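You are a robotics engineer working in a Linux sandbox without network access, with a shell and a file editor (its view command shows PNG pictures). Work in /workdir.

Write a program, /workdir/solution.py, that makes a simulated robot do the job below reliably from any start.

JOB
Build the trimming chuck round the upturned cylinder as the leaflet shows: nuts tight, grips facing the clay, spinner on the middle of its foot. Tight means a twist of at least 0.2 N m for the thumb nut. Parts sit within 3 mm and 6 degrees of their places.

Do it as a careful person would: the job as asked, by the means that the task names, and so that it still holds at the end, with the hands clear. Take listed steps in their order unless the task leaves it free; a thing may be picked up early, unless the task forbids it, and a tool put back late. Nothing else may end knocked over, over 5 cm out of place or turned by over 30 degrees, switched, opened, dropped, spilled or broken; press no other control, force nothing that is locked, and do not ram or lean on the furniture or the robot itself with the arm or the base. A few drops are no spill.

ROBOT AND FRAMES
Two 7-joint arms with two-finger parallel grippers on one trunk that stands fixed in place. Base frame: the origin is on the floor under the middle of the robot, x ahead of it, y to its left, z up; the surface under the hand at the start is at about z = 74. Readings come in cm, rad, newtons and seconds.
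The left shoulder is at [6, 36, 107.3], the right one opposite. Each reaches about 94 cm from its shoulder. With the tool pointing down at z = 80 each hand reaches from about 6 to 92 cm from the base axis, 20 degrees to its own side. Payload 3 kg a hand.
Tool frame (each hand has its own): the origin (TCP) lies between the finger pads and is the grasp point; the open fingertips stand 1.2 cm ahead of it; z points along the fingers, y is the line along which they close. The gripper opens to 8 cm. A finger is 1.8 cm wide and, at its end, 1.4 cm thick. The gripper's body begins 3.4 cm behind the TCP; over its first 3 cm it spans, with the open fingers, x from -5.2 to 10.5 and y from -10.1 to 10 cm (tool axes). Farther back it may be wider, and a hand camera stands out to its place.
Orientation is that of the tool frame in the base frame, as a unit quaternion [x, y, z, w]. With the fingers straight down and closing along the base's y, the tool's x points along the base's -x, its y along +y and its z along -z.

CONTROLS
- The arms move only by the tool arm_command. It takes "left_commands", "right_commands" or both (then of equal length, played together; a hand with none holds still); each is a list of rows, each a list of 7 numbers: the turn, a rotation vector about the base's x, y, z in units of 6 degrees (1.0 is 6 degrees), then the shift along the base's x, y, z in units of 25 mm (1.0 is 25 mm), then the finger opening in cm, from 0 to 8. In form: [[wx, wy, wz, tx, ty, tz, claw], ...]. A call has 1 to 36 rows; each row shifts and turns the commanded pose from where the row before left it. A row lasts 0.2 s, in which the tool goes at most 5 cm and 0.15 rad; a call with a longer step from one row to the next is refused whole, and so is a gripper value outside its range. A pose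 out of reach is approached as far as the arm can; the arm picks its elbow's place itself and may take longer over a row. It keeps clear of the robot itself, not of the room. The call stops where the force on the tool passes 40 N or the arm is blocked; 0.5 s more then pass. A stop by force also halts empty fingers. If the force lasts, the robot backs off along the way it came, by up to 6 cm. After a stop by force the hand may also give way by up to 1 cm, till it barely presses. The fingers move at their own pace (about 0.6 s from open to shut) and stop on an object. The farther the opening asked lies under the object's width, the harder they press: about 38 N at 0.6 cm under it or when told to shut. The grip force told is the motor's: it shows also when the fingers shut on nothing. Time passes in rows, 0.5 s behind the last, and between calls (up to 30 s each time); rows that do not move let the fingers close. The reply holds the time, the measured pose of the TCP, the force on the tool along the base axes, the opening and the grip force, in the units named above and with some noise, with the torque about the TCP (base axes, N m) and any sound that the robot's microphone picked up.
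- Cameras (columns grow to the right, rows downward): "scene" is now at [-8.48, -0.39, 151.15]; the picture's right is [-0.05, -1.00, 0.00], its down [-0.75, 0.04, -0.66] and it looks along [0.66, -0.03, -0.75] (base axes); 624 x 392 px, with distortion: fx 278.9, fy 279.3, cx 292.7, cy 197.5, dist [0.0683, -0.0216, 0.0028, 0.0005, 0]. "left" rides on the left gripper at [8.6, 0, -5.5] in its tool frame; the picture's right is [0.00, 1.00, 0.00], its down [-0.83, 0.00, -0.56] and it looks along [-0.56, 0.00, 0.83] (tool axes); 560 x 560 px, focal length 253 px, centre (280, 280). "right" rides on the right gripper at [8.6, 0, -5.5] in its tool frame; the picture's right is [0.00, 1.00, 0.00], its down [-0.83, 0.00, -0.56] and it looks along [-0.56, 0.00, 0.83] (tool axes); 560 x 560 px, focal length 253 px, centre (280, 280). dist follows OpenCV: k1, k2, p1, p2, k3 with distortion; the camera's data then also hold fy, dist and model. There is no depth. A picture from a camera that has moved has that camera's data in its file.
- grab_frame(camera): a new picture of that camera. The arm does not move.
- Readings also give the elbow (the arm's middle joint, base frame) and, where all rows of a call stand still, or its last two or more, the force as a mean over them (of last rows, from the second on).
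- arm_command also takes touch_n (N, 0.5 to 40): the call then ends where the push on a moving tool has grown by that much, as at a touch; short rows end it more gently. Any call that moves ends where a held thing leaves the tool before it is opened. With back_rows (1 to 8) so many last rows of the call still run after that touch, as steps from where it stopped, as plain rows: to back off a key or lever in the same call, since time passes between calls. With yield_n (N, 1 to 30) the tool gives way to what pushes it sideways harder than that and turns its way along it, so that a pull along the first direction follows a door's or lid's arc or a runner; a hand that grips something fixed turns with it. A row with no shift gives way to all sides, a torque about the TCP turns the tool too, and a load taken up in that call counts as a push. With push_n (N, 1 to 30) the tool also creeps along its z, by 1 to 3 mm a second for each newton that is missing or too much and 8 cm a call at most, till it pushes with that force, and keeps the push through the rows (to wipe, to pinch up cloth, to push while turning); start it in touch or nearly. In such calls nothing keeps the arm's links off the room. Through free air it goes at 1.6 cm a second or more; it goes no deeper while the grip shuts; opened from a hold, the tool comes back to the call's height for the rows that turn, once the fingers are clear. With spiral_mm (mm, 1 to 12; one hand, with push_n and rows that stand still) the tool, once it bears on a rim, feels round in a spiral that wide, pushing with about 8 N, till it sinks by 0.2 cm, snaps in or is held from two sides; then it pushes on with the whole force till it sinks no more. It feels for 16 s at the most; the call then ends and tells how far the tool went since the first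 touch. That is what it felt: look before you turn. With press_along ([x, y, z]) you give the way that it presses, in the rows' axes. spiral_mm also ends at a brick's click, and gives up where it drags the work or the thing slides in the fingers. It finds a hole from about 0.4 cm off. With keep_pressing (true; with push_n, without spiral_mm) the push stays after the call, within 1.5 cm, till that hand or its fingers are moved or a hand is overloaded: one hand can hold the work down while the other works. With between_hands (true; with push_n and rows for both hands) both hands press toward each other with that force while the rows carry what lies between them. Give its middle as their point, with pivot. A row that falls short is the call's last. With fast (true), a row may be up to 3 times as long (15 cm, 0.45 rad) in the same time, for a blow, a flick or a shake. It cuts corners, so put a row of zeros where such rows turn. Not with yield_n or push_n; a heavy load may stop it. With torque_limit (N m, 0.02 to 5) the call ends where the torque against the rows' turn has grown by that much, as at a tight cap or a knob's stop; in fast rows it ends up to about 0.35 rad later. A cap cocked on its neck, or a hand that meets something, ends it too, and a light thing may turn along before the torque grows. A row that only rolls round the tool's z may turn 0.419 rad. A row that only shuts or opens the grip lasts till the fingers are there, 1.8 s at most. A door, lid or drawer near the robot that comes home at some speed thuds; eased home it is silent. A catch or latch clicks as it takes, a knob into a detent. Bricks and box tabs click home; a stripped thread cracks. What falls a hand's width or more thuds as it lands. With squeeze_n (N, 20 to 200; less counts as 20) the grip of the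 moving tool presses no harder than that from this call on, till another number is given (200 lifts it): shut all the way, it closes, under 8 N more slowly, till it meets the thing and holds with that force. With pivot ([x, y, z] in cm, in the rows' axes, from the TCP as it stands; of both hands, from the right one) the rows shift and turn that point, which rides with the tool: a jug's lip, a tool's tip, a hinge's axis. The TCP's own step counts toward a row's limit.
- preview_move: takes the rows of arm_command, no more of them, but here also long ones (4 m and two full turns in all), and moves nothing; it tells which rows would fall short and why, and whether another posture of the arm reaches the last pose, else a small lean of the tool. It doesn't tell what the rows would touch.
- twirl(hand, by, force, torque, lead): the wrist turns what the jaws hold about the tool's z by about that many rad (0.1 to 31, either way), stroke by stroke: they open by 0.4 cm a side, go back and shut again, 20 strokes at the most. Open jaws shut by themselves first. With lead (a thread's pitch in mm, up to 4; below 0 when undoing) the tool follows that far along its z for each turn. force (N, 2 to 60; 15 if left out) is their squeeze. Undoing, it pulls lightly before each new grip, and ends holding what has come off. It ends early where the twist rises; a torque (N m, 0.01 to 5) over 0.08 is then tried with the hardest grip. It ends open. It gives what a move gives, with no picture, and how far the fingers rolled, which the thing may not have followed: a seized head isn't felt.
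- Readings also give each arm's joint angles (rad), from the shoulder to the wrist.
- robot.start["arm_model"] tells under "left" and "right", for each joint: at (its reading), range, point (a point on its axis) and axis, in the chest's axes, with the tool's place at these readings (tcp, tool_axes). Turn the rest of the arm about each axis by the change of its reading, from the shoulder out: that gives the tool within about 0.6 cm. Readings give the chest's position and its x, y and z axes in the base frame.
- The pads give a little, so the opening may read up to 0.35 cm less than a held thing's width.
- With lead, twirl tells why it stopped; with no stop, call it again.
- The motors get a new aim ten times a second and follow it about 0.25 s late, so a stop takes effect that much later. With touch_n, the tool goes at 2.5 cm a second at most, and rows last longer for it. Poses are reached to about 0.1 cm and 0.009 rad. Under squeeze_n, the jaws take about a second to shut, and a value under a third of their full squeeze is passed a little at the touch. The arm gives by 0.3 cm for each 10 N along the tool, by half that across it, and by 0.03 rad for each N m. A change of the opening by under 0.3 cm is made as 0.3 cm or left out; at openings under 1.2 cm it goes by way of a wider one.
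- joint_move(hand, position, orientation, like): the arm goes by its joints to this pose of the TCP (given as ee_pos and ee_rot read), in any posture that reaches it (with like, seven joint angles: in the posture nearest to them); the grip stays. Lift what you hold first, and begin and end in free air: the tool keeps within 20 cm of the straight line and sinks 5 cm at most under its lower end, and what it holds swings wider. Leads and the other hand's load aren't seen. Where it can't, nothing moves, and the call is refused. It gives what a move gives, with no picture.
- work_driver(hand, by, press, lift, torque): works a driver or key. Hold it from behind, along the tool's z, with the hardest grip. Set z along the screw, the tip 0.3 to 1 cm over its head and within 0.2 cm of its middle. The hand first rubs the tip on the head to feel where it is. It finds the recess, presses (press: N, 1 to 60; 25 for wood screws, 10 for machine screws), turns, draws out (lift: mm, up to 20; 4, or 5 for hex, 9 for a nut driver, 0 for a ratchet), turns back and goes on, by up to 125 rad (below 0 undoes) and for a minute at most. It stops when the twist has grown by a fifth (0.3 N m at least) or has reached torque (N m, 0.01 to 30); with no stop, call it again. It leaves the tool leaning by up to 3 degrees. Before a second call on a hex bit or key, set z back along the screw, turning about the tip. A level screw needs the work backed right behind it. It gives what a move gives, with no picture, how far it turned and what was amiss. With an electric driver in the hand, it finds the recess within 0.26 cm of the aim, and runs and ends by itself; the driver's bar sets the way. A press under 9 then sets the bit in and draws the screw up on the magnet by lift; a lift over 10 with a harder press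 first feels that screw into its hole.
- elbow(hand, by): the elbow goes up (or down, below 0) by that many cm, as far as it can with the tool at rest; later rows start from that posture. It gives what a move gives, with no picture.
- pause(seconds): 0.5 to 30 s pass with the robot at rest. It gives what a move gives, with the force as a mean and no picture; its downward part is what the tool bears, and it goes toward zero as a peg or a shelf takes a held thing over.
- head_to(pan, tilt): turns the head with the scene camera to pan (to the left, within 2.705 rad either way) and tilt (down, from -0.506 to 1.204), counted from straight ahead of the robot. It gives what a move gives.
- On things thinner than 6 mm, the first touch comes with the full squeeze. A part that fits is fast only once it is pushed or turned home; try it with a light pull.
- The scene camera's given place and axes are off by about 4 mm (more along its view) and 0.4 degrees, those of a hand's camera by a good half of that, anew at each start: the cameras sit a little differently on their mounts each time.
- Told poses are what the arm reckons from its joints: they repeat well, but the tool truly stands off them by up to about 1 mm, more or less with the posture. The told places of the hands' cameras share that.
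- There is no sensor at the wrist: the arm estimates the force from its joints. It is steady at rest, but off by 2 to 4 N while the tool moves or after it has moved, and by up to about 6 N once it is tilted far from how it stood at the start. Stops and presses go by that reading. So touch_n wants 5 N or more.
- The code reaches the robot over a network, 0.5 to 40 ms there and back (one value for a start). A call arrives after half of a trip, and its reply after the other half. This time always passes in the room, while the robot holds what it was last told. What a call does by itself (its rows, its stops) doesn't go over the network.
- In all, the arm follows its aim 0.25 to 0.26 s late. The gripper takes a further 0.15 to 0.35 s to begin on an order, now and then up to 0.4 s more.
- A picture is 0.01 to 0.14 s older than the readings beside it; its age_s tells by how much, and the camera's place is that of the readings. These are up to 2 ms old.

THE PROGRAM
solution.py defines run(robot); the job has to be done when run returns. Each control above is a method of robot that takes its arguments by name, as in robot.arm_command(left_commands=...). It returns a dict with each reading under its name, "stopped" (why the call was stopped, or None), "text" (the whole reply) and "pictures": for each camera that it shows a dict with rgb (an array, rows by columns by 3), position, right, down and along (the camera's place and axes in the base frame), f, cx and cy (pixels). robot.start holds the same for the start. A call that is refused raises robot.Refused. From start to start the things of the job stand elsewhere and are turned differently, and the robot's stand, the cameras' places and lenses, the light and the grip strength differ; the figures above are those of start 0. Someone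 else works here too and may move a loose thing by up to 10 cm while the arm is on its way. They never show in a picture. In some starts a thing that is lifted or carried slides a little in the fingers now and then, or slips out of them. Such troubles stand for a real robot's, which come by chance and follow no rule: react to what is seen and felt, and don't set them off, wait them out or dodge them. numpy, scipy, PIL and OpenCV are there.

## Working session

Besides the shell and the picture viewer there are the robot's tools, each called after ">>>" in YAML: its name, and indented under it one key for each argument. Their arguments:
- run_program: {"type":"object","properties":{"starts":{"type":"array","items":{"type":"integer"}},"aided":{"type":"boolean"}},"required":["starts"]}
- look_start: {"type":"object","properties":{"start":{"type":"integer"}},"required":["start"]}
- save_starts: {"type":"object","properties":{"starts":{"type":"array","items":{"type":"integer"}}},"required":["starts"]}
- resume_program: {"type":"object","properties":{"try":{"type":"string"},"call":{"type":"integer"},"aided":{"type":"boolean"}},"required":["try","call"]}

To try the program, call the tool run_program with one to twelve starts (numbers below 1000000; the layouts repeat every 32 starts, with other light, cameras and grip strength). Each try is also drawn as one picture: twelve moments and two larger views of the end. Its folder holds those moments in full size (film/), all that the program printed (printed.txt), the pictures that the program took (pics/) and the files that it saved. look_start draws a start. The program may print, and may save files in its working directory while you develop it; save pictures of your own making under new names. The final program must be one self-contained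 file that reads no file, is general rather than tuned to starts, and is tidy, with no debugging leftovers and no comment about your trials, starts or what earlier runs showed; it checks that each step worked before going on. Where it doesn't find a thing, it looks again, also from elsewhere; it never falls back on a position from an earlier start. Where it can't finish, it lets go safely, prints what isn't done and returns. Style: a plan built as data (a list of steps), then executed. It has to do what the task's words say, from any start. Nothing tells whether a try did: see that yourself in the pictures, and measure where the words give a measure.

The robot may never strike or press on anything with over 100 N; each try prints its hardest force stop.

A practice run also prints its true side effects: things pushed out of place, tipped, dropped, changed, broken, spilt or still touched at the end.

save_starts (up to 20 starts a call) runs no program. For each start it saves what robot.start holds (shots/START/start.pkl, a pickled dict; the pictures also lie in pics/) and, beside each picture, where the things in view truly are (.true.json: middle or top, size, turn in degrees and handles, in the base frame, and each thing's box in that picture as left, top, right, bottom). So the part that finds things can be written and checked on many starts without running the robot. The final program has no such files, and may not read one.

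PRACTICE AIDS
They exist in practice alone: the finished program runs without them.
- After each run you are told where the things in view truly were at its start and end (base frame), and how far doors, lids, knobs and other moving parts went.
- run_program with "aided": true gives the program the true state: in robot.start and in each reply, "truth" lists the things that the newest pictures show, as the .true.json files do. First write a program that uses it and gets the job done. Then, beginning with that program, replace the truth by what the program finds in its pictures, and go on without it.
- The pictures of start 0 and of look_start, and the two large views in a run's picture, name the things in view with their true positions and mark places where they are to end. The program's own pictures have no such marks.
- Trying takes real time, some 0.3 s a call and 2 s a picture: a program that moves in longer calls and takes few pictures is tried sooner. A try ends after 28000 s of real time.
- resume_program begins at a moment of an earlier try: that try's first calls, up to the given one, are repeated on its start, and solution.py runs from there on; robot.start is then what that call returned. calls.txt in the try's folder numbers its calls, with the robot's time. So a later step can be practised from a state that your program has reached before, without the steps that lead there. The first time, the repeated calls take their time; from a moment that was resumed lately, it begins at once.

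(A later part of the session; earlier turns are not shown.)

>>> run_program:
  starts: [87,88,89,90,92,93,94,95,108,110,99,109]

```text
start 87: the program ran to its end; ended at 1572 s after 911 calls; force stops 0; side effects: none; picture: runs/034_start87/film.png
truly, at the start (base frame, cm): chuck plate middle [70.5, 3.7, 76.6], turned -88.0 degrees; chuck slider middle [78.8, 41.6, 75.3], turned -178.0 degrees; chuck rod middle [81.0, 36.0, 77.9], turned -90.0 degrees; rubber grip middle [54.1, 7.7, 75.0], turned 166.0 degrees; chuck slider middle [71.0, 29.5, 75.8], turned 0.0 degrees; chuck rod middle [81.0, 29.5, 77.9], turned -90.0 degrees; rubber grip middle [52.2, -19.3, 75.0], turned -20.0 degrees; chuck slider middle [49.3, 31.1, 74.9], turned -122.0 degrees; chuck rod middle [81.0, 23.0, 77.9], turned -90.0 degrees; rubber grip middle [83.1, -32.8, 75.9], turned 87.0 degrees; rim cushion middle [63.5, -40.4, 74.5], turned -100.0 degrees; leather-hard cylinder middle [69.3, -14.5, 79.1], turned 31.0 degrees; trimming spinner middle [71.5, -28.5, 75.6], turned -90.0 degrees; thumb nut middle [93.2, 34.0, 74.7], turned 168.0 degrees; thumb nut middle [75.0, 34.1, 75.6], turned 66.0 degrees; thumb nut middle [70.7, 18.1, 75.2], turned 83.0 degrees
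truly, at the end (base frame, cm): chuck plate middle [70.5, 3.8, 76.6], turned -88.0 degrees; chuck slider middle [67.0, -2.7, 77.1], turned -118.0 degrees; chuck rod middle [76.0, 4.0, 79.2], turned -88.0 degrees; rubber grip middle [68.0, 7.7, 81.8], turned 122.0 degrees; chuck slider middle [77.9, 4.0, 77.1], turned 2.0 degrees; chuck rod middle [67.9, -0.9, 79.2], turned -118.0 degrees; rubber grip middle [75.2, 4.0, 81.8], turned 2.0 degrees; chuck slider middle [66.6, 10.0, 77.1], turned 122.0 degrees; chuck rod middle [67.7, 8.3, 79.2], turned -58.0 degrees; rubber grip middle [68.3, -0.3, 81.8], turned -118.0 degrees; rim cushion middle [70.5, 3.9, 76.7], turned -24.0 degrees; leather-hard cylinder middle [70.5, 3.7, 81.4], turned 36.0 degrees; trimming spinner middle [70.5, 3.8, 86.4], turned -87.0 degrees; thumb nut middle [66.0, -4.5, 78.7], turned -119.0 degrees; thumb nut middle [65.5, 11.8, 78.7], turned 117.0 degrees; trimming board middle [71.0, -23.5, 74.4], turned -90.0 degrees
mount a slider: the left arm did not get there: stopped in row 5 (left hand): the held thing left the tool; the commanded pose is now the measured one
mount a spinner: the spinner is not where it was
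mount a spinner: the right arm did not get there: stopped in row 5 (right hand): the held thing left the tool; the commanded pose is now the measured one
t 1572 calls 911 pics 128 real 2513 cpu 97 elbow -42.59

start 88: the program ran to its end; ended at 1690 s after 934 calls; force stops 1, the hardest at 40 N; side effects: none; picture: runs/034_start88/film.png
truly, at the start (base frame, cm): chuck plate middle [65.0, 1.9, 76.6], turned -85.0 degrees; chuck slider middle [86.5, 33.6, 74.9], turned 65.0 degrees; chuck rod middle [76.0, 36.0, 77.9], turned -90.0 degrees; rubber grip middle [74.9, -33.3, 75.9], turned -115.0 degrees; chuck slider middle [66.0, 29.5, 75.8], turned 0.0 degrees; chuck rod middle [76.0, 29.5, 77.9], turned -90.0 degrees; rubber grip middle [44.2, -19.2, 75.0], turned -40.0 degrees; chuck slider middle [50.4, 33.0, 75.5], turned 3.0 degrees; chuck rod middle [76.0, 23.0, 77.9], turned -90.0 degrees; rubber grip middle [55.7, -22.2, 75.9], turned 142.0 degrees; rim cushion middle [66.8, -41.7, 74.5], turned 120.0 degrees; leather-hard cylinder middle [85.3, -31.2, 78.2], turned 135.0 degrees; trimming spinner middle [66.5, -28.5, 75.6], turned -90.0 degrees; thumb nut middle [59.6, 28.9, 75.6], turned 141.0 degrees; thumb nut middle [68.9, 18.0, 75.0], turned -41.0 degrees; thumb nut middle [74.9, 18.3, 75.3], turned 180.0 degrees
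truly, at the end (base frame, cm): chuck plate middle [65.0, 2.0, 76.6], turned -85.0 degrees; chuck slider middle [61.8, -4.7, 77.1], turned -116.0 degrees; chuck rod middle [70.3, 2.4, 79.2], turned -85.0 degrees; rubber grip middle [63.0, -2.3, 81.8], turned -115.0 degrees; chuck slider middle [72.3, 2.6, 77.1], turned 5.0 degrees; chuck rod middle [62.7, -2.9, 79.2], turned -25.0 degrees; rubber grip middle [62.3, 5.8, 81.8], turned 125.0 degrees; chuck slider middle [60.8, 8.0, 77.1], turned 124.0 degrees; chuck rod middle [61.9, 6.3, 79.2], turned -145.0 degrees; rubber grip middle [69.7, 2.4, 81.8], turned 5.0 degrees; rim cushion middle [65.0, 2.0, 76.7], turned 123.0 degrees; leather-hard cylinder middle [64.9, 2.0, 81.4], turned 141.0 degrees; trimming spinner middle [65.0, 1.9, 86.4], turned -86.0 degrees; thumb nut middle [74.3, 2.7, 78.7], turned 34.0 degrees; thumb nut middle [59.6, 9.7, 78.7], turned -25.0 degrees; thumb nut middle [61.0, -6.5, 78.7], turned 94.0 degrees
mount a nut: the nut is not where it was
mount a nut: the nut is not where it was
mount a nut: the nut is not where it was
mount a nut: the nut is not where it was
t 1690 calls 934 pics 138 real 2577 cpu 140 elbow -45.3

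start 89: the program ran to its end; ended at 1385 s after 777 calls; force stops 0; side effects: none; picture: runs/034_start89/film.png
truly, at the start (base frame, cm): chuck plate middle [63.9, 7.5, 76.6], turned -93.0 degrees; chuck slider middle [77.0, 47.4, 75.4], turned -127.0 degrees; chuck rod middle [76.0, 41.0, 77.9], turned -90.0 degrees; rubber grip middle [40.5, -29.9, 75.0], turned -100.0 degrees; chuck slider middle [66.0, 34.5, 75.8], turned 0.0 degrees; chuck rod middle [76.0, 34.5, 77.9], turned -90.0 degrees; rubber grip middle [74.2, -24.5, 75.9], turned 65.0 degrees; chuck slider middle [45.7, 31.9, 74.9], turned 83.0 degrees; chuck rod middle [76.0, 28.0, 77.9], turned -90.0 degrees; rubber grip middle [63.4, -34.4, 75.0], turned 109.0 degrees; rim cushion middle [57.2, -20.9, 75.4], turned 15.0 degrees; leather-hard cylinder middle [90.0, -18.9, 78.2], turned 97.0 degrees; trimming spinner middle [66.5, -23.5, 75.6], turned -90.0 degrees; thumb nut middle [69.0, 50.4, 74.7], turned 23.0 degrees; thumb nut middle [70.6, 24.9, 75.6], turned -131.0 degrees; thumb nut middle [61.4, 28.0, 75.6], turned 38.0 degrees
truly, at the end (base frame, cm): chuck plate middle [63.8, 7.5, 76.6], turned -93.0 degrees; chuck slider middle [59.8, 1.3, 77.1], turned -123.0 degrees; chuck rod middle [69.2, 7.2, 79.2], turned -93.0 degrees; rubber grip middle [61.3, 3.5, 81.8], turned -123.0 degrees; chuck slider middle [71.2, 7.1, 77.1], turned -3.0 degrees; chuck rod middle [60.9, 2.9, 79.2], turned -123.0 degrees; rubber grip middle [68.5, 7.3, 81.8], turned -3.0 degrees; chuck slider middle [60.4, 14.1, 77.1], turned 117.0 degrees; chuck rod middle [61.4, 12.4, 79.2], turned -63.0 degrees; rubber grip middle [61.7, 11.8, 81.8], turned 117.0 degrees; rim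 cushion middle [63.9, 7.5, 76.7], turned 12.0 degrees; leather-hard cylinder middle [63.8, 7.5, 81.4], turned 96.0 degrees; trimming spinner middle [63.7, 7.5, 86.4], turned -97.0 degrees; thumb nut middle [58.7, -0.4, 78.7], turned -23.0 degrees; thumb nut middle [59.5, 15.9, 78.7], turned -142.0 degrees; thumb nut middle [73.2, 7.0, 78.7], turned 25.0 degrees
t 1385 calls 777 pics 107 real 2111 cpu 83 elbow -42.2

start 90: the program ran to its end; ended at 3146 s after 1912 calls; force stops 0; side effects: none; picture: runs/034_start90/film.png
truly, at the start (base frame, cm): chuck plate middle [68.4, 0.9, 76.6], turned -90.0 degrees; chuck slider middle [44.1, 31.0, 74.9], turned 29.0 degrees; chuck rod middle [81.0, 36.0, 77.9], turned -90.0 degrees; rubber grip middle [65.6, -17.9, 75.9], turned 27.0 degrees; chuck slider middle [71.0, 29.5, 75.8], turned 0.0 degrees; chuck rod middle [81.0, 29.5, 77.9], turned -90.0 degrees; rubber grip middle [60.8, -23.6, 75.9], turned 118.0 degrees; chuck slider middle [93.9, 33.7, 74.9], turned 120.0 degrees; chuck rod middle [81.0, 23.0, 77.9], turned -90.0 degrees; rubber grip middle [82.9, -30.5, 75.9], turned 174.0 degrees; rim cushion middle [80.0, -22.2, 75.4], turned -169.0 degrees; leather-hard cylinder middle [69.8, -41.2, 76.7], turned 176.0 degrees; trimming spinner middle [71.5, -28.5, 75.6], turned -90.0 degrees; thumb nut middle [54.6, 22.2, 74.7], turned 12.0 degrees; thumb nut middle [73.6, 46.4, 74.7], turned -178.0 degrees; thumb nut middle [59.4, 29.7, 75.6], turned -19.0 degrees
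truly, at the end (base frame, cm): chuck plate middle [68.4, 0.9, 76.6], turned -91.0 degrees; chuck slider middle [64.8, 7.3, 77.1], turned 119.0 degrees; chuck rod middle [71.3, 1.4, 78.4], turned -86.0 degrees; rubber grip middle [65.6, -17.9, 75.9], turned 27.0 degrees; chuck slider middle [75.9, 0.8, 77.1], turned -1.0 degrees; chuck rod middle [65.6, -3.7, 79.2], turned -31.0 degrees; rubber grip middle [40.1, 4.0, 75.0], turned 0.0 degrees; chuck slider middle [64.6, -5.4, 77.1], turned -121.0 degrees; chuck rod middle [65.7, 5.5, 79.2], turned -61.0 degrees; rubber grip middle [82.9, -30.5, 75.9], turned 174.0 degrees; rim cushion middle [68.4, 0.8, 76.7], turned -169.0 degrees; leather-hard cylinder middle [59.3, -2.0, 78.8], turned 84.0 degrees; trimming spinner middle [71.5, -28.5, 75.6], turned -90.0 degrees; thumb nut middle [77.8, 0.8, 78.7], turned -8.0 degrees; thumb nut middle [63.6, -7.2, 78.7], turned -128.0 degrees; thumb nut middle [63.8, 9.1, 78.7], turned -104.0 degrees
mount a slider: the slider is not where it was
mount a nut: the left arm did not get there: stopped in row 6 (left hand): the held thing left the tool; the commanded pose is now the measured one
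mount a nut: the left arm did not get there: stopped in row 6 (left hand): the held thing left the tool; the commanded pose is now the measured one
mount a rod: the left arm did not get there: stopped in row 9 (left hand): the held thing left the tool; the commanded pose is now the measured one
mount a grip: the grip met something on its way down
mount a grip: the grip met something on its way down
mount a grip: the grip met something on its way down
mount a grip: the grip does not go in
mount a grip: the grip does not go in
mount a grip: the grip does not go in
mount a grip: the grip does not go in
mount a grip: the grip does not go in
mount a grip: the grip does not go in
mount a grip: the grip does not go in
mount a grip: the grip does not go in
mount a grip: the grip does not go in
mount a grip: the grip does not go in
mount a grip: the grip does not go in
mount a grip: the grip does not go in
mount a grip: the grip does not go in
mount a grip: the grip does not go in
mount a grip: the grip does not go in
mount a grip: the grip does not go in
mount a grip: the grip does not go in
mount a grip: the grip does not go in
mount a grip: the grip does not go in
mount a grip: the grip does not go in
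mount a grip: the grip does not go in
Stopped: too many attempts.  Not done: mount a grip, mount a grip, mount a grip, mount a spinner
t 3146 calls 1912 pics 255 real 4838 cpu 193 elbow -49.51

start 92: the program ran to its end; ended at 1430 s after 796 calls; force stops 0; side effects: none; picture: runs/034_start92/film.png
truly, at the start (base frame, cm): chuck plate middle [63.3, 14.3, 76.6], turned -91.0 degrees; chuck slider middle [75.0, 57.6, 74.9], turned 106.0 degrees; chuck rod middle [76.0, 46.0, 77.9], turned -90.0 degrees; rubber grip middle [60.9, -1.1, 75.4], turned -163.0 degrees; chuck slider middle [66.0, 39.5, 75.8], turned 0.0 degrees; chuck rod middle [76.0, 39.5, 77.9], turned -90.0 degrees; rubber grip middle [75.1, -17.7, 75.9], turned -44.0 degrees; chuck slider middle [46.3, 49.8, 74.9], turned 105.0 degrees; chuck rod middle [76.0, 33.0, 77.9], turned -90.0 degrees; rubber grip middle [49.9, -28.7, 75.0], turned 126.0 degrees; rim cushion middle [65.5, -8.0, 75.4], turned -88.0 degrees; leather-hard cylinder middle [56.9, -7.8, 79.1], turned 178.0 degrees; trimming spinner middle [65.8, -18.0, 75.6], turned -88.0 degrees; thumb nut middle [53.1, 34.6, 75.6], turned -48.0 degrees; thumb nut middle [46.3, 38.1, 74.7], turned 110.0 degrees; thumb nut middle [81.7, 48.8, 74.7], turned 26.0 degrees
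truly, at the end (base frame, cm): chuck plate middle [63.2, 14.3, 76.6], turned -92.0 degrees; chuck slider middle [59.3, 8.1, 77.1], turned -122.0 degrees; chuck rod middle [60.5, 19.1, 79.2], turned -62.0 degrees; rubber grip middle [60.7, 10.4, 81.8], turned -122.0 degrees; chuck slider middle [70.5, 14.2, 77.1], turned -2.0 degrees; chuck rod middle [68.5, 14.2, 79.2], turned -92.0 degrees; rubber grip middle [67.8, 14.3, 81.8], turned -2.0 degrees; chuck slider middle [59.6, 20.8, 77.1], turned 118.0 degrees; chuck rod middle [60.4, 9.8, 79.2], turned -122.0 degrees; rubber grip middle [60.9, 18.5, 81.8], turned 118.0 degrees; rim cushion middle [63.2, 14.3, 76.7], turned -104.0 degrees; leather-hard cylinder middle [63.2, 14.2, 81.4], turned -179.0 degrees; trimming spinner middle [63.1, 14.3, 86.4], turned -90.0 degrees; thumb nut middle [58.2, 6.3, 78.7], turned -160.0 degrees; thumb nut middle [72.6, 14.1, 78.7], turned 68.0 degrees; thumb nut middle [58.7, 22.6, 78.7], turned -135.0 degrees
t 1430 calls 796 pics 110 real 2131 cpu 83 elbow -38.1

start 93: the program ran to its end; ended at 1709 s after 946 calls; force stops 0; side effects: none; picture: runs/034_start93/film.png
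truly, at the start (base frame, cm): chuck plate middle [71.0, -3.7, 76.6], turned -85.0 degrees; chuck slider middle [61.1, 33.0, 75.8], turned -128.0 degrees; chuck rod middle [77.8, 30.6, 77.9], turned -88.0 degrees; rubber grip middle [70.5, -47.6, 75.0], turned 117.0 degrees; chuck slider middle [68.0, 23.8, 75.8], turned 2.0 degrees; chuck rod middle [78.0, 24.2, 77.9], turned -88.0 degrees; rubber grip middle [77.9, -35.9, 75.9], turned 45.0 degrees; chuck slider middle [91.1, 37.2, 74.9], turned 23.0 degrees; chuck rod middle [78.2, 17.7, 77.9], turned -88.0 degrees; rubber grip middle [91.0, -35.5, 75.0], turned 149.0 degrees; rim cushion middle [73.9, -22.7, 75.4], turned 9.0 degrees; leather-hard cylinder middle [82.1, -27.2, 79.1], turned -5.0 degrees; trimming spinner middle [71.5, -33.5, 75.6], turned -90.0 degrees; thumb nut middle [76.8, 39.0, 74.7], turned -45.0 degrees; thumb nut middle [64.9, 43.6, 74.7], turned -169.0 degrees; thumb nut middle [69.8, 38.7, 74.7], turned 54.0 degrees
truly, at the end (base frame, cm): chuck plate middle [70.7, -3.5, 76.6], turned -86.0 degrees; chuck slider middle [78.1, -3.0, 77.1], turned 4.0 degrees; chuck rod middle [76.1, -3.2, 79.2], turned -86.0 degrees; rubber grip middle [68.1, 0.3, 81.8], turned 124.0 degrees; chuck slider middle [66.6, 2.5, 77.1], turned 124.0 degrees; chuck rod middle [68.4, -8.3, 79.2], turned -26.0 degrees; rubber grip middle [75.4, -3.2, 81.8], turned 4.0 degrees; chuck slider middle [67.5, -10.1, 77.1], turned -116.0 degrees; chuck rod middle [67.7, 0.9, 79.2], turned -146.0 degrees; rubber grip middle [68.7, -7.7, 81.8], turned -116.0 degrees; rim cushion middle [70.8, -3.5, 76.7], turned 86.0 degrees; leather-hard cylinder middle [70.8, -3.5, 81.4], turned 2.0 degrees; trimming spinner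 middle [70.8, -3.5, 86.4], turned -116.0 degrees; thumb nut middle [80.1, -2.9, 78.7], turned -6.0 degrees; thumb nut middle [65.5, 4.2, 78.7], turned 119.0 degrees; thumb nut middle [66.6, -12.0, 78.7], turned -12.0 degrees
tighten a nut: the fingers missed the nut
t 1709 calls 946 pics 114 real 2794 cpu 78 elbow -45.41

start 94: the program ran to its end; ended at 1635 s after 951 calls; force stops 0; side effects: none; picture: runs/034_start94/film.png
truly, at the start (base frame, cm): chuck plate middle [65.3, 9.9, 76.6], turned -91.0 degrees; chuck slider middle [49.8, 39.5, 75.4], turned 162.0 degrees; chuck rod middle [76.0, 41.0, 77.9], turned -90.0 degrees; rubber grip middle [50.4, -21.1, 75.2], turned 89.0 degrees; chuck slider middle [66.0, 34.5, 75.8], turned 0.0 degrees; chuck rod middle [76.0, 34.5, 77.9], turned -90.0 degrees; rubber grip middle [83.0, -17.1, 75.0], turned 161.0 degrees; chuck slider middle [68.8, 44.0, 75.8], turned 144.0 degrees; chuck rod middle [76.0, 28.0, 77.9], turned -90.0 degrees; rubber grip middle [77.1, -10.4, 75.9], turned -166.0 degrees; rim cushion middle [63.8, -13.1, 75.4], turned -175.0 degrees; leather-hard cylinder middle [71.5, -35.6, 78.2], turned -84.0 degrees; trimming spinner middle [66.6, -23.5, 75.6], turned -89.0 degrees; thumb nut middle [47.0, 15.1, 74.7], turned -152.0 degrees; thumb nut middle [40.5, 42.3, 74.7], turned -161.0 degrees; thumb nut middle [50.8, 48.3, 74.7], turned -72.0 degrees
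truly, at the end (base frame, cm): chuck plate middle [65.3, 9.7, 76.6], turned -91.0 degrees; chuck slider middle [61.7, 16.1, 77.1], turned 120.0 degrees; chuck rod middle [70.8, 9.7, 79.2], turned -91.0 degrees; rubber grip middle [63.0, 13.8, 81.8], turned 120.0 degrees; chuck slider middle [72.8, 9.7, 77.1], turned -1.0 degrees; chuck rod middle [62.6, 5.1, 79.2], turned 149.0 degrees; rubber grip middle [62.9, 5.7, 81.8], turned -121.0 degrees; chuck slider middle [61.6, 3.4, 77.1], turned -121.0 degrees; chuck rod middle [62.7, 14.4, 79.2], turned 120.0 degrees; rubber grip middle [70.1, 9.7, 81.8], turned -1.0 degrees; rim cushion middle [65.3, 9.8, 76.7], turned -176.0 degrees; leather-hard cylinder middle [65.4, 9.7, 81.4], turned -83.0 degrees; trimming spinner middle [65.3, 9.7, 86.4], turned -92.0 degrees; thumb nut middle [74.7, 9.6, 78.7], turned 173.0 degrees; thumb nut middle [60.5, 1.7, 78.7], turned -165.0 degrees; thumb nut middle [60.7, 17.9, 78.7], turned -140.0 degrees
mount a slider: the slider is not where it was
mount a slider: the left arm did not get there: stopped in row 6 (left hand): the held thing left the tool; the commanded pose is now the measured one
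mount a nut: the left arm did not get there: stopped in row 10 (left hand): the held thing left the tool; the commanded pose is now the measured one
mount a nut: the left arm did not get there: stopped in row 6 (left hand): the held thing left the tool; the commanded pose is now the measured one
t 1636 calls 951 pics 130 real 2701 cpu 111 elbow -45.89

start 95: the program ran to its end; ended at 1566 s after 858 calls; force stops 0; side effects: none; picture: runs/034_start95/film.png
truly, at the start (base frame, cm): chuck plate middle [65.5, 8.0, 76.6], turned -90.0 degrees; chuck slider middle [82.2, 51.6, 74.9], turned 161.0 degrees; chuck rod middle [76.0, 41.0, 77.9], turned -90.0 degrees; rubber grip middle [60.5, -33.9, 75.0], turned -108.0 degrees; chuck slider middle [66.0, 34.5, 75.8], turned 0.0 degrees; chuck rod middle [76.0, 34.5, 77.9], turned -90.0 degrees; rubber grip middle [54.9, -6.7, 75.5], turned -70.0 degrees; chuck slider middle [47.5, 33.9, 74.9], turned 14.0 degrees; chuck rod middle [76.0, 28.0, 77.9], turned -90.0 degrees; rubber grip middle [68.4, -29.6, 75.7], turned 126.0 degrees; rim cushion middle [44.6, -13.8, 74.5], turned -78.0 degrees; leather-hard cylinder middle [72.1, -9.5, 79.1], turned -5.0 degrees; trimming spinner middle [66.5, -23.5, 75.6], turned -90.0 degrees; thumb nut middle [84.4, 34.3, 74.7], turned -162.0 degrees; thumb nut middle [46.7, 49.9, 74.7], turned -3.0 degrees; thumb nut middle [75.6, 22.5, 74.7], turned 89.0 degrees
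truly, at the end (base frame, cm): chuck plate middle [65.6, 7.8, 76.6], turned -91.0 degrees; chuck slider middle [62.0, 14.2, 77.1], turned 120.0 degrees; chuck rod middle [71.1, 7.8, 79.2], turned -91.0 degrees; rubber grip middle [70.4, 7.8, 81.8], turned -1.0 degrees; chuck slider middle [73.1, 7.8, 77.1], turned 0.0 degrees; chuck rod middle [62.9, 3.2, 79.2], turned 149.0 degrees; rubber grip middle [63.3, 11.9, 81.8], turned 120.0 degrees; chuck slider middle [61.9, 1.5, 77.1], turned -121.0 degrees; chuck rod middle [63.0, 12.5, 79.2], turned 120.0 degrees; rubber grip middle [63.3, 3.8, 81.8], turned -121.0 degrees; rim cushion middle [65.7, 7.9, 76.7], turned -74.0 degrees; leather-hard cylinder middle [65.8, 8.0, 81.4], turned -2.0 degrees; trimming spinner middle [65.8, 7.9, 86.4], turned -94.0 degrees; thumb nut middle [61.0, 16.0, 78.7], turned -179.0 degrees; thumb nut middle [75.0, 7.7, 78.7], turned -46.0 degrees; thumb nut middle [60.9, -0.3, 78.7], turned 14.0 degrees
mount a grip: the grip is not where it was
t 1566 calls 858 pics 116 real 2579 cpu 117 elbow -43.98

start 108: the program ran to its end; ended at 1568 s after 940 calls; force stops 0; side effects: none; picture: runs/034_start108/film.png
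truly, at the start (base frame, cm): chuck plate middle [67.9, 11.2, 76.6], turned -94.0 degrees; chuck slider middle [84.8, 48.4, 74.9], turned 89.0 degrees; chuck rod middle [76.0, 46.0, 77.9], turned -90.0 degrees; rubber grip middle [52.1, 14.6, 75.0], turned -91.0 degrees; chuck slider middle [66.0, 39.5, 75.8], turned 0.0 degrees; chuck rod middle [76.0, 39.5, 77.9], turned -90.0 degrees; rubber grip middle [62.1, -14.1, 75.9], turned -92.0 degrees; chuck slider middle [76.2, 58.3, 74.9], turned -167.0 degrees; chuck rod middle [76.0, 33.0, 77.9], turned -90.0 degrees; rubber grip middle [65.9, -6.4, 75.9], turned -43.0 degrees; rim cushion middle [62.6, -26.2, 75.0], turned -81.0 degrees; leather-hard cylinder middle [74.5, -30.4, 76.7], turned -176.0 degrees; trimming spinner middle [66.5, -18.5, 75.6], turned -90.0 degrees; thumb nut middle [59.2, 26.9, 74.7], turned 32.0 degrees; thumb nut middle [70.0, 31.1, 75.6], turned 82.0 degrees; thumb nut middle [60.7, 55.7, 74.7], turned 47.0 degrees
truly, at the end (base frame, cm): chuck plate middle [67.9, 11.2, 76.6], turned -95.0 degrees; chuck slider middle [63.8, 5.2, 77.1], turned -125.0 degrees; chuck rod middle [64.9, 6.8, 79.2], turned -125.0 degrees; rubber grip middle [65.9, 15.4, 81.8], turned 115.0 degrees; chuck slider middle [75.3, 10.6, 77.1], turned -4.0 degrees; rubber grip middle [65.3, 7.4, 81.8], turned -125.0 degrees; chuck slider middle [64.7, 17.8, 77.1], turned 115.0 degrees; chuck rod middle [65.6, 16.0, 79.2], turned -65.0 degrees; rim cushion middle [68.0, 11.2, 76.7], turned 34.0 degrees; leather-hard cylinder middle [68.0, 11.2, 81.4], turned 59.0 degrees; trimming spinner middle [67.9, 11.3, 86.4], turned -97.0 degrees; thumb nut middle [63.9, 19.7, 78.7], turned 68.0 degrees; thumb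 nut middle [77.3, 10.5, 78.7], turned -14.0 degrees; thumb nut middle [62.6, 3.5, 78.7], turned 8.0 degrees; trimming board middle [66.0, -13.5, 74.4], turned -90.0 degrees; slider board middle [66.0, 39.5, 75.3], turned -90.0 degrees
t 1568 calls 940 pics 110 real 2473 cpu 76 elbow -44.08

start 110: the program ran to its end; ended at 1553 s after 853 calls; force stops 0; side effects: none; picture: runs/034_start110/film.png
truly, at the start (base frame, cm): chuck plate middle [70.5, 13.0, 76.6], turned -90.0 degrees; chuck slider middle [74.6, 51.6, 75.4], turned 134.0 degrees; chuck rod middle [81.3, 45.3, 77.9], turned -89.0 degrees; rubber grip middle [64.7, -1.8, 75.7], turned -144.0 degrees; chuck slider middle [71.4, 38.7, 75.8], turned 1.0 degrees; chuck rod middle [81.4, 38.8, 77.9], turned -89.0 degrees; rubber grip middle [61.9, -15.5, 75.9], turned -84.0 degrees; chuck slider middle [54.6, 19.9, 74.9], turned 112.0 degrees; chuck rod middle [81.4, 32.3, 77.9], turned -89.0 degrees; rubber grip middle [80.0, -29.1, 75.0], turned -22.0 degrees; rim cushion middle [55.5, -15.5, 75.1], turned -171.0 degrees; leather-hard cylinder middle [82.8, -19.6, 79.1], turned -89.0 degrees; trimming spinner middle [70.5, -18.5, 75.6], turned -94.0 degrees; thumb nut middle [54.1, 49.2, 74.7], turned 1.0 degrees; thumb nut middle [93.8, 40.1, 74.7], turned 127.0 degrees; thumb nut middle [58.9, 43.1, 75.6], turned -128.0 degrees
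truly, at the end (base frame, cm): chuck plate middle [70.4, 13.2, 76.6], turned -90.0 degrees; chuck slider middle [66.8, 6.8, 77.1], turned -120.0 degrees; chuck rod middle [67.8, 8.5, 79.2], turned -30.0 degrees; rubber grip middle [68.1, 17.2, 81.8], turned 121.0 degrees; chuck slider middle [77.9, 13.2, 77.1], turned 1.0 degrees; chuck rod middle [75.9, 13.1, 79.2], turned -89.0 degrees; rubber grip middle [75.2, 13.1, 81.8], turned 1.0 degrees; chuck slider middle [66.7, 19.6, 77.1], turned 120.0 degrees; chuck rod middle [67.7, 17.8, 79.2], turned -59.0 degrees; rubber grip middle [68.2, 9.1, 81.8], turned -120.0 degrees; rim cushion middle [70.5, 13.2, 76.7], turned 101.0 degrees; leather-hard cylinder middle [70.4, 13.1, 81.4], turned -92.0 degrees; trimming spinner middle [70.4, 13.1, 86.4], turned -97.0 degrees; thumb nut middle [79.8, 13.2, 78.7], turned -3.0 degrees; thumb nut middle [65.7, 5.0, 78.7], turned -52.0 degrees; thumb nut middle [65.7, 21.3, 78.7], turned -134.0 degrees
mount a nut: no clear way for the left arm
mount a grip: the grip is not where it was
t 1553 calls 853 pics 124 real 2366 cpu 164 elbow -38.7

start 99: the program ran to its end; ended at 1650 s after 992 calls; force stops 0; side effects: none; picture: runs/034_start99/film.png
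truly, at the start (base frame, cm): chuck plate middle [68.1, 19.9, 76.6], turned -86.0 degrees; chuck slider middle [37.4, 51.7, 74.9], turned -83.0 degrees; chuck rod middle [76.0, 51.0, 77.9], turned -90.0 degrees; rubber grip middle [65.3, -1.3, 75.9], turned 91.0 degrees; chuck slider middle [66.0, 44.5, 75.8], turned 0.0 degrees; chuck rod middle [76.0, 44.5, 77.9], turned -90.0 degrees; rubber grip middle [72.8, -18.6, 75.9], turned -56.0 degrees; chuck slider middle [49.6, 41.9, 74.9], turned 107.0 degrees; chuck rod middle [76.0, 38.0, 77.9], turned -90.0 degrees; rubber grip middle [47.9, -22.1, 75.0], turned 102.0 degrees; rim cushion middle [71.5, 1.6, 75.4], turned -88.0 degrees; leather-hard cylinder middle [74.8, -11.9, 79.1], turned 91.0 degrees; trimming spinner middle [66.5, -13.5, 75.6], turned -90.0 degrees; thumb nut middle [72.4, 42.5, 75.6], turned -114.0 degrees; thumb nut middle [47.1, 26.8, 74.7], turned -120.0 degrees; thumb nut middle [68.3, 61.2, 74.7], turned -144.0 degrees
truly, at the end (base frame, cm): chuck plate middle [68.0, 20.0, 76.6], turned -86.0 degrees; chuck slider middle [63.9, 26.2, 77.1], turned 124.0 degrees; chuck rod middle [65.1, 24.5, 79.2], turned -56.0 degrees; rubber grip middle [72.8, 20.3, 81.8], turned 4.0 degrees; rubber grip middle [65.9, 15.8, 81.8], turned -116.0 degrees; chuck slider middle [64.8, 13.4, 77.1], turned -116.0 degrees; chuck rod middle [65.6, 15.2, 79.2], turned -116.0 degrees; rubber grip middle [65.5, 23.9, 81.8], turned 124.0 degrees; rim cushion middle [68.0, 20.0, 76.7], turned -99.0 degrees; leather-hard cylinder middle [68.1, 20.0, 81.4], turned 101.0 degrees; trimming spinner middle [68.2, 20.0, 86.4], turned -87.0 degrees; thumb nut middle [63.9, 11.5, 78.7], turned -121.0 degrees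; thumb nut middle [77.4, 20.6, 78.7], turned 179.0 degrees; thumb nut middle [62.8, 27.8, 78.7], turned -96.0 degrees; trimming board middle [66.0, -8.5, 74.4], turned -90.0 degrees; slider board middle [66.0, 44.5, 75.3], turned -90.0 degrees
mount a slider: the left arm did not get there: stopped in row 8 (left hand): the held thing left the tool; the commanded pose is now the measured one
mount a nut: the left arm did not get there: stopped in row 4 (left hand): the held thing left the tool; the commanded pose is now the measured one
t 1650 calls 992 pics 125 real 2750 cpu 103 elbow -37.0

start 109: the program ran to its end; ended at 1549 s after 915 calls; force stops 0; side effects: none; picture: runs/034_start109/film.png
truly, at the start (base frame, cm): chuck plate middle [66.0, 13.4, 76.6], turned -97.0 degrees; chuck slider middle [48.8, 44.8, 74.9], turned -97.0 degrees; chuck rod middle [76.0, 46.0, 77.9], turned -90.0 degrees; rubber grip middle [88.6, -12.6, 75.0], turned 105.0 degrees; chuck slider middle [66.0, 39.5, 75.8], turned 0.0 degrees; chuck rod middle [76.0, 39.5, 77.9], turned -90.0 degrees; rubber grip middle [58.1, -21.5, 75.9], turned -123.0 degrees; chuck slider middle [71.6, 54.7, 74.9], turned -117.0 degrees; chuck rod middle [76.0, 33.0, 77.9], turned -90.0 degrees; rubber grip middle [71.5, -31.5, 75.0], turned 121.0 degrees; rim cushion middle [70.2, -6.4, 75.4], turned -52.0 degrees; leather-hard cylinder middle [39.6, -10.2, 78.2], turned -75.0 degrees; trimming spinner middle [66.5, -18.5, 75.6], turned -90.0 degrees; thumb nut middle [58.9, 37.7, 75.6], turned -28.0 degrees; thumb nut middle [61.3, 55.7, 74.7], turned -136.0 degrees; thumb nut middle [52.9, 29.7, 75.6], turned -161.0 degrees
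truly, at the end (base frame, cm): chuck plate middle [65.8, 13.5, 76.6], turned -99.0 degrees; chuck slider middle [61.2, 7.8, 77.1], turned -129.0 degrees; chuck rod middle [63.9, 18.6, 79.2], turned -69.0 degrees; rubber grip middle [62.9, 9.9, 81.8], turned -129.0 degrees; chuck slider middle [73.2, 12.4, 77.1], turned -9.0 degrees; rubber grip middle [70.6, 12.9, 81.8], turned -9.0 degrees; chuck slider middle [63.1, 20.4, 77.1], turned 112.0 degrees; chuck rod middle [62.5, 9.3, 79.2], turned -129.0 degrees; rubber grip middle [64.2, 17.9, 81.8], turned 111.0 degrees; rim cushion middle [65.8, 13.5, 76.7], turned -46.0 degrees; leather-hard cylinder middle [65.9, 13.5, 81.4], turned -70.0 degrees; trimming spinner middle [65.8, 13.4, 86.4], turned -81.0 degrees; thumb nut middle [75.1, 12.1, 78.7], turned -21.0 degrees; thumb nut middle [59.9, 6.2, 78.7], turned -176.0 degrees; thumb nut middle [62.4, 22.3, 78.7], turned -155.0 degrees; trimming board middle [66.0, -13.5, 74.4], turned -90.0 degrees
mount a grip: the grip is not where it was
t 1549 calls 915 pics 116 real 2492 cpu 85 elbow -39.9
```

```bash
cd /workdir && ls runs/034_start90 runs/034_start90/film && grep -n '===\|!!!' runs/034_start90/log.txt | head -80 | cut -c1-200
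```

```text
runs/034_start90:
calls.txt
film
film.png
log.txt
pics
pics.pkl
printed.txt
solution.py

runs/034_start90/film:
00_0s.png
01_94s.png
02_149s.png
03_294s.png
04_475s.png
05_824s.png
06_1026s.png
07_1408s.png
08_1734s.png
09_2366s.png
10_2762s.png
11_3146s.png
1:[1s c1 p0] ===== find the parts () 
5:[70s c45 p16] ===== have the plate within reach () 
6:[70s c45 p16] ===== mount a slider 0 
20:[135s c79 p22] ===== mount a slider 120 
24:[149s c83 p24] !!! mount a slider: the slider is not where it was 
35:[191s c111 p30] ===== mount a slider -120 
52:[260s c160 p38] ===== mount a nut 0 
63:[296s c187 p43] ===== tighten a nut 0 
90:[510s c271 p47] ===== mount a nut 120 
97:[530s c286 p50] !!! mount a nut: the left arm did not get there: stopped in row 6 (left hand): the held thing left the tool; the commanded pose is now the measured one 
108:[571s c318 p56] ===== tighten a nut 120 
135:[796s c399 p60] ===== mount a nut -120 
148:[884s c432 p66] !!! mount a nut: the left arm did not get there: stopped in row 6 (left hand): the held thing left the tool; the commanded pose is now the measured one 
159:[922s c464 p72] ===== tighten a nut -120 
186:[1135s c548 p76] ===== mount a cushion 0 
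197:[1178s c576 p81] ===== mount a rod 0 
208:[1217s c605 p86] ===== mount a rod 120 
219:[1250s c632 p91] ===== mount a rod -120 
227:[1269s c648 p94] !!! mount a rod: the left arm did not get there: stopped in row 9 (left hand): the held thing left the tool; the commanded pose is now the measured one 
250:[1387s c723 p106] ===== mount a cylinder 0 
281:[1473s c791 p115] ===== mount a grip 0 
299:[1550s c831 p121] !!! mount a grip: the grip met something on its way down 
308:[1588s c858 p125] !!! mount a grip: the grip met something on its way down 
317:[1626s c885 p129] !!! mount a grip: the grip met something on its way down 
336:[1698s c934 p135] !!! mount a grip: the grip does not go in 
355:[1770s c983 p141] !!! mount a grip: the grip does not go in 
375:[1840s c1032 p147] !!! mount a grip: the grip does not go in 
394:[1913s c1081 p153] !!! mount a grip: the grip does not go in 
413:[1984s c1130 p159] !!! mount a grip: the grip does not go in 
432:[2055s c1178 p165] !!! mount a grip: the grip does not go in 
451:[2127s c1227 p171] !!! mount a grip: the grip does not go in 
470:[2199s c1276 p177] !!! mount a grip: the grip does not go in 
489:[2271s c1325 p183] !!! mount a grip: the grip does not go in 
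508:[2344s c1374 p189] !!! mount a grip: the grip does not go in 
527:[2416s c1422 p195] !!! mount a grip: the grip does not go in 
546:[2484s c1468 p201] !!! mount a grip: the grip does not go in 
565:[2556s c1517 p207] !!! mount a grip: the grip does not go in 
584:[2628s c1565 p213] !!! mount a grip: the grip does not go in 
603:[2696s c1611 p219] !!! mount a grip: the grip does not go in 
622:[2768s c1660 p225] !!! mount a grip: the grip does not go in 
641:[2839s c1708 p231] !!! mount a grip: the grip does not go in 
660:[2911s c1757 p237] !!! mount a grip: the grip does not go in 
679:[2983s c1806 p243] !!! mount a grip: the grip does not go in 
698:[3056s c1855 p249] !!! mount a grip: the grip does not go in 
717:[3126s c1901 p255] !!! mount a grip: the grip does not go in 
729:[3126s c1901 p255] !!! Stopped: too many attempts.  Not done: mount a grip, mount a grip, mount a grip, mount a spinner 
731:[3146s c1912 p255] !!! t 3146 calls 1912 pics 255 real 4838 cpu 193 elbow -49.51 
```

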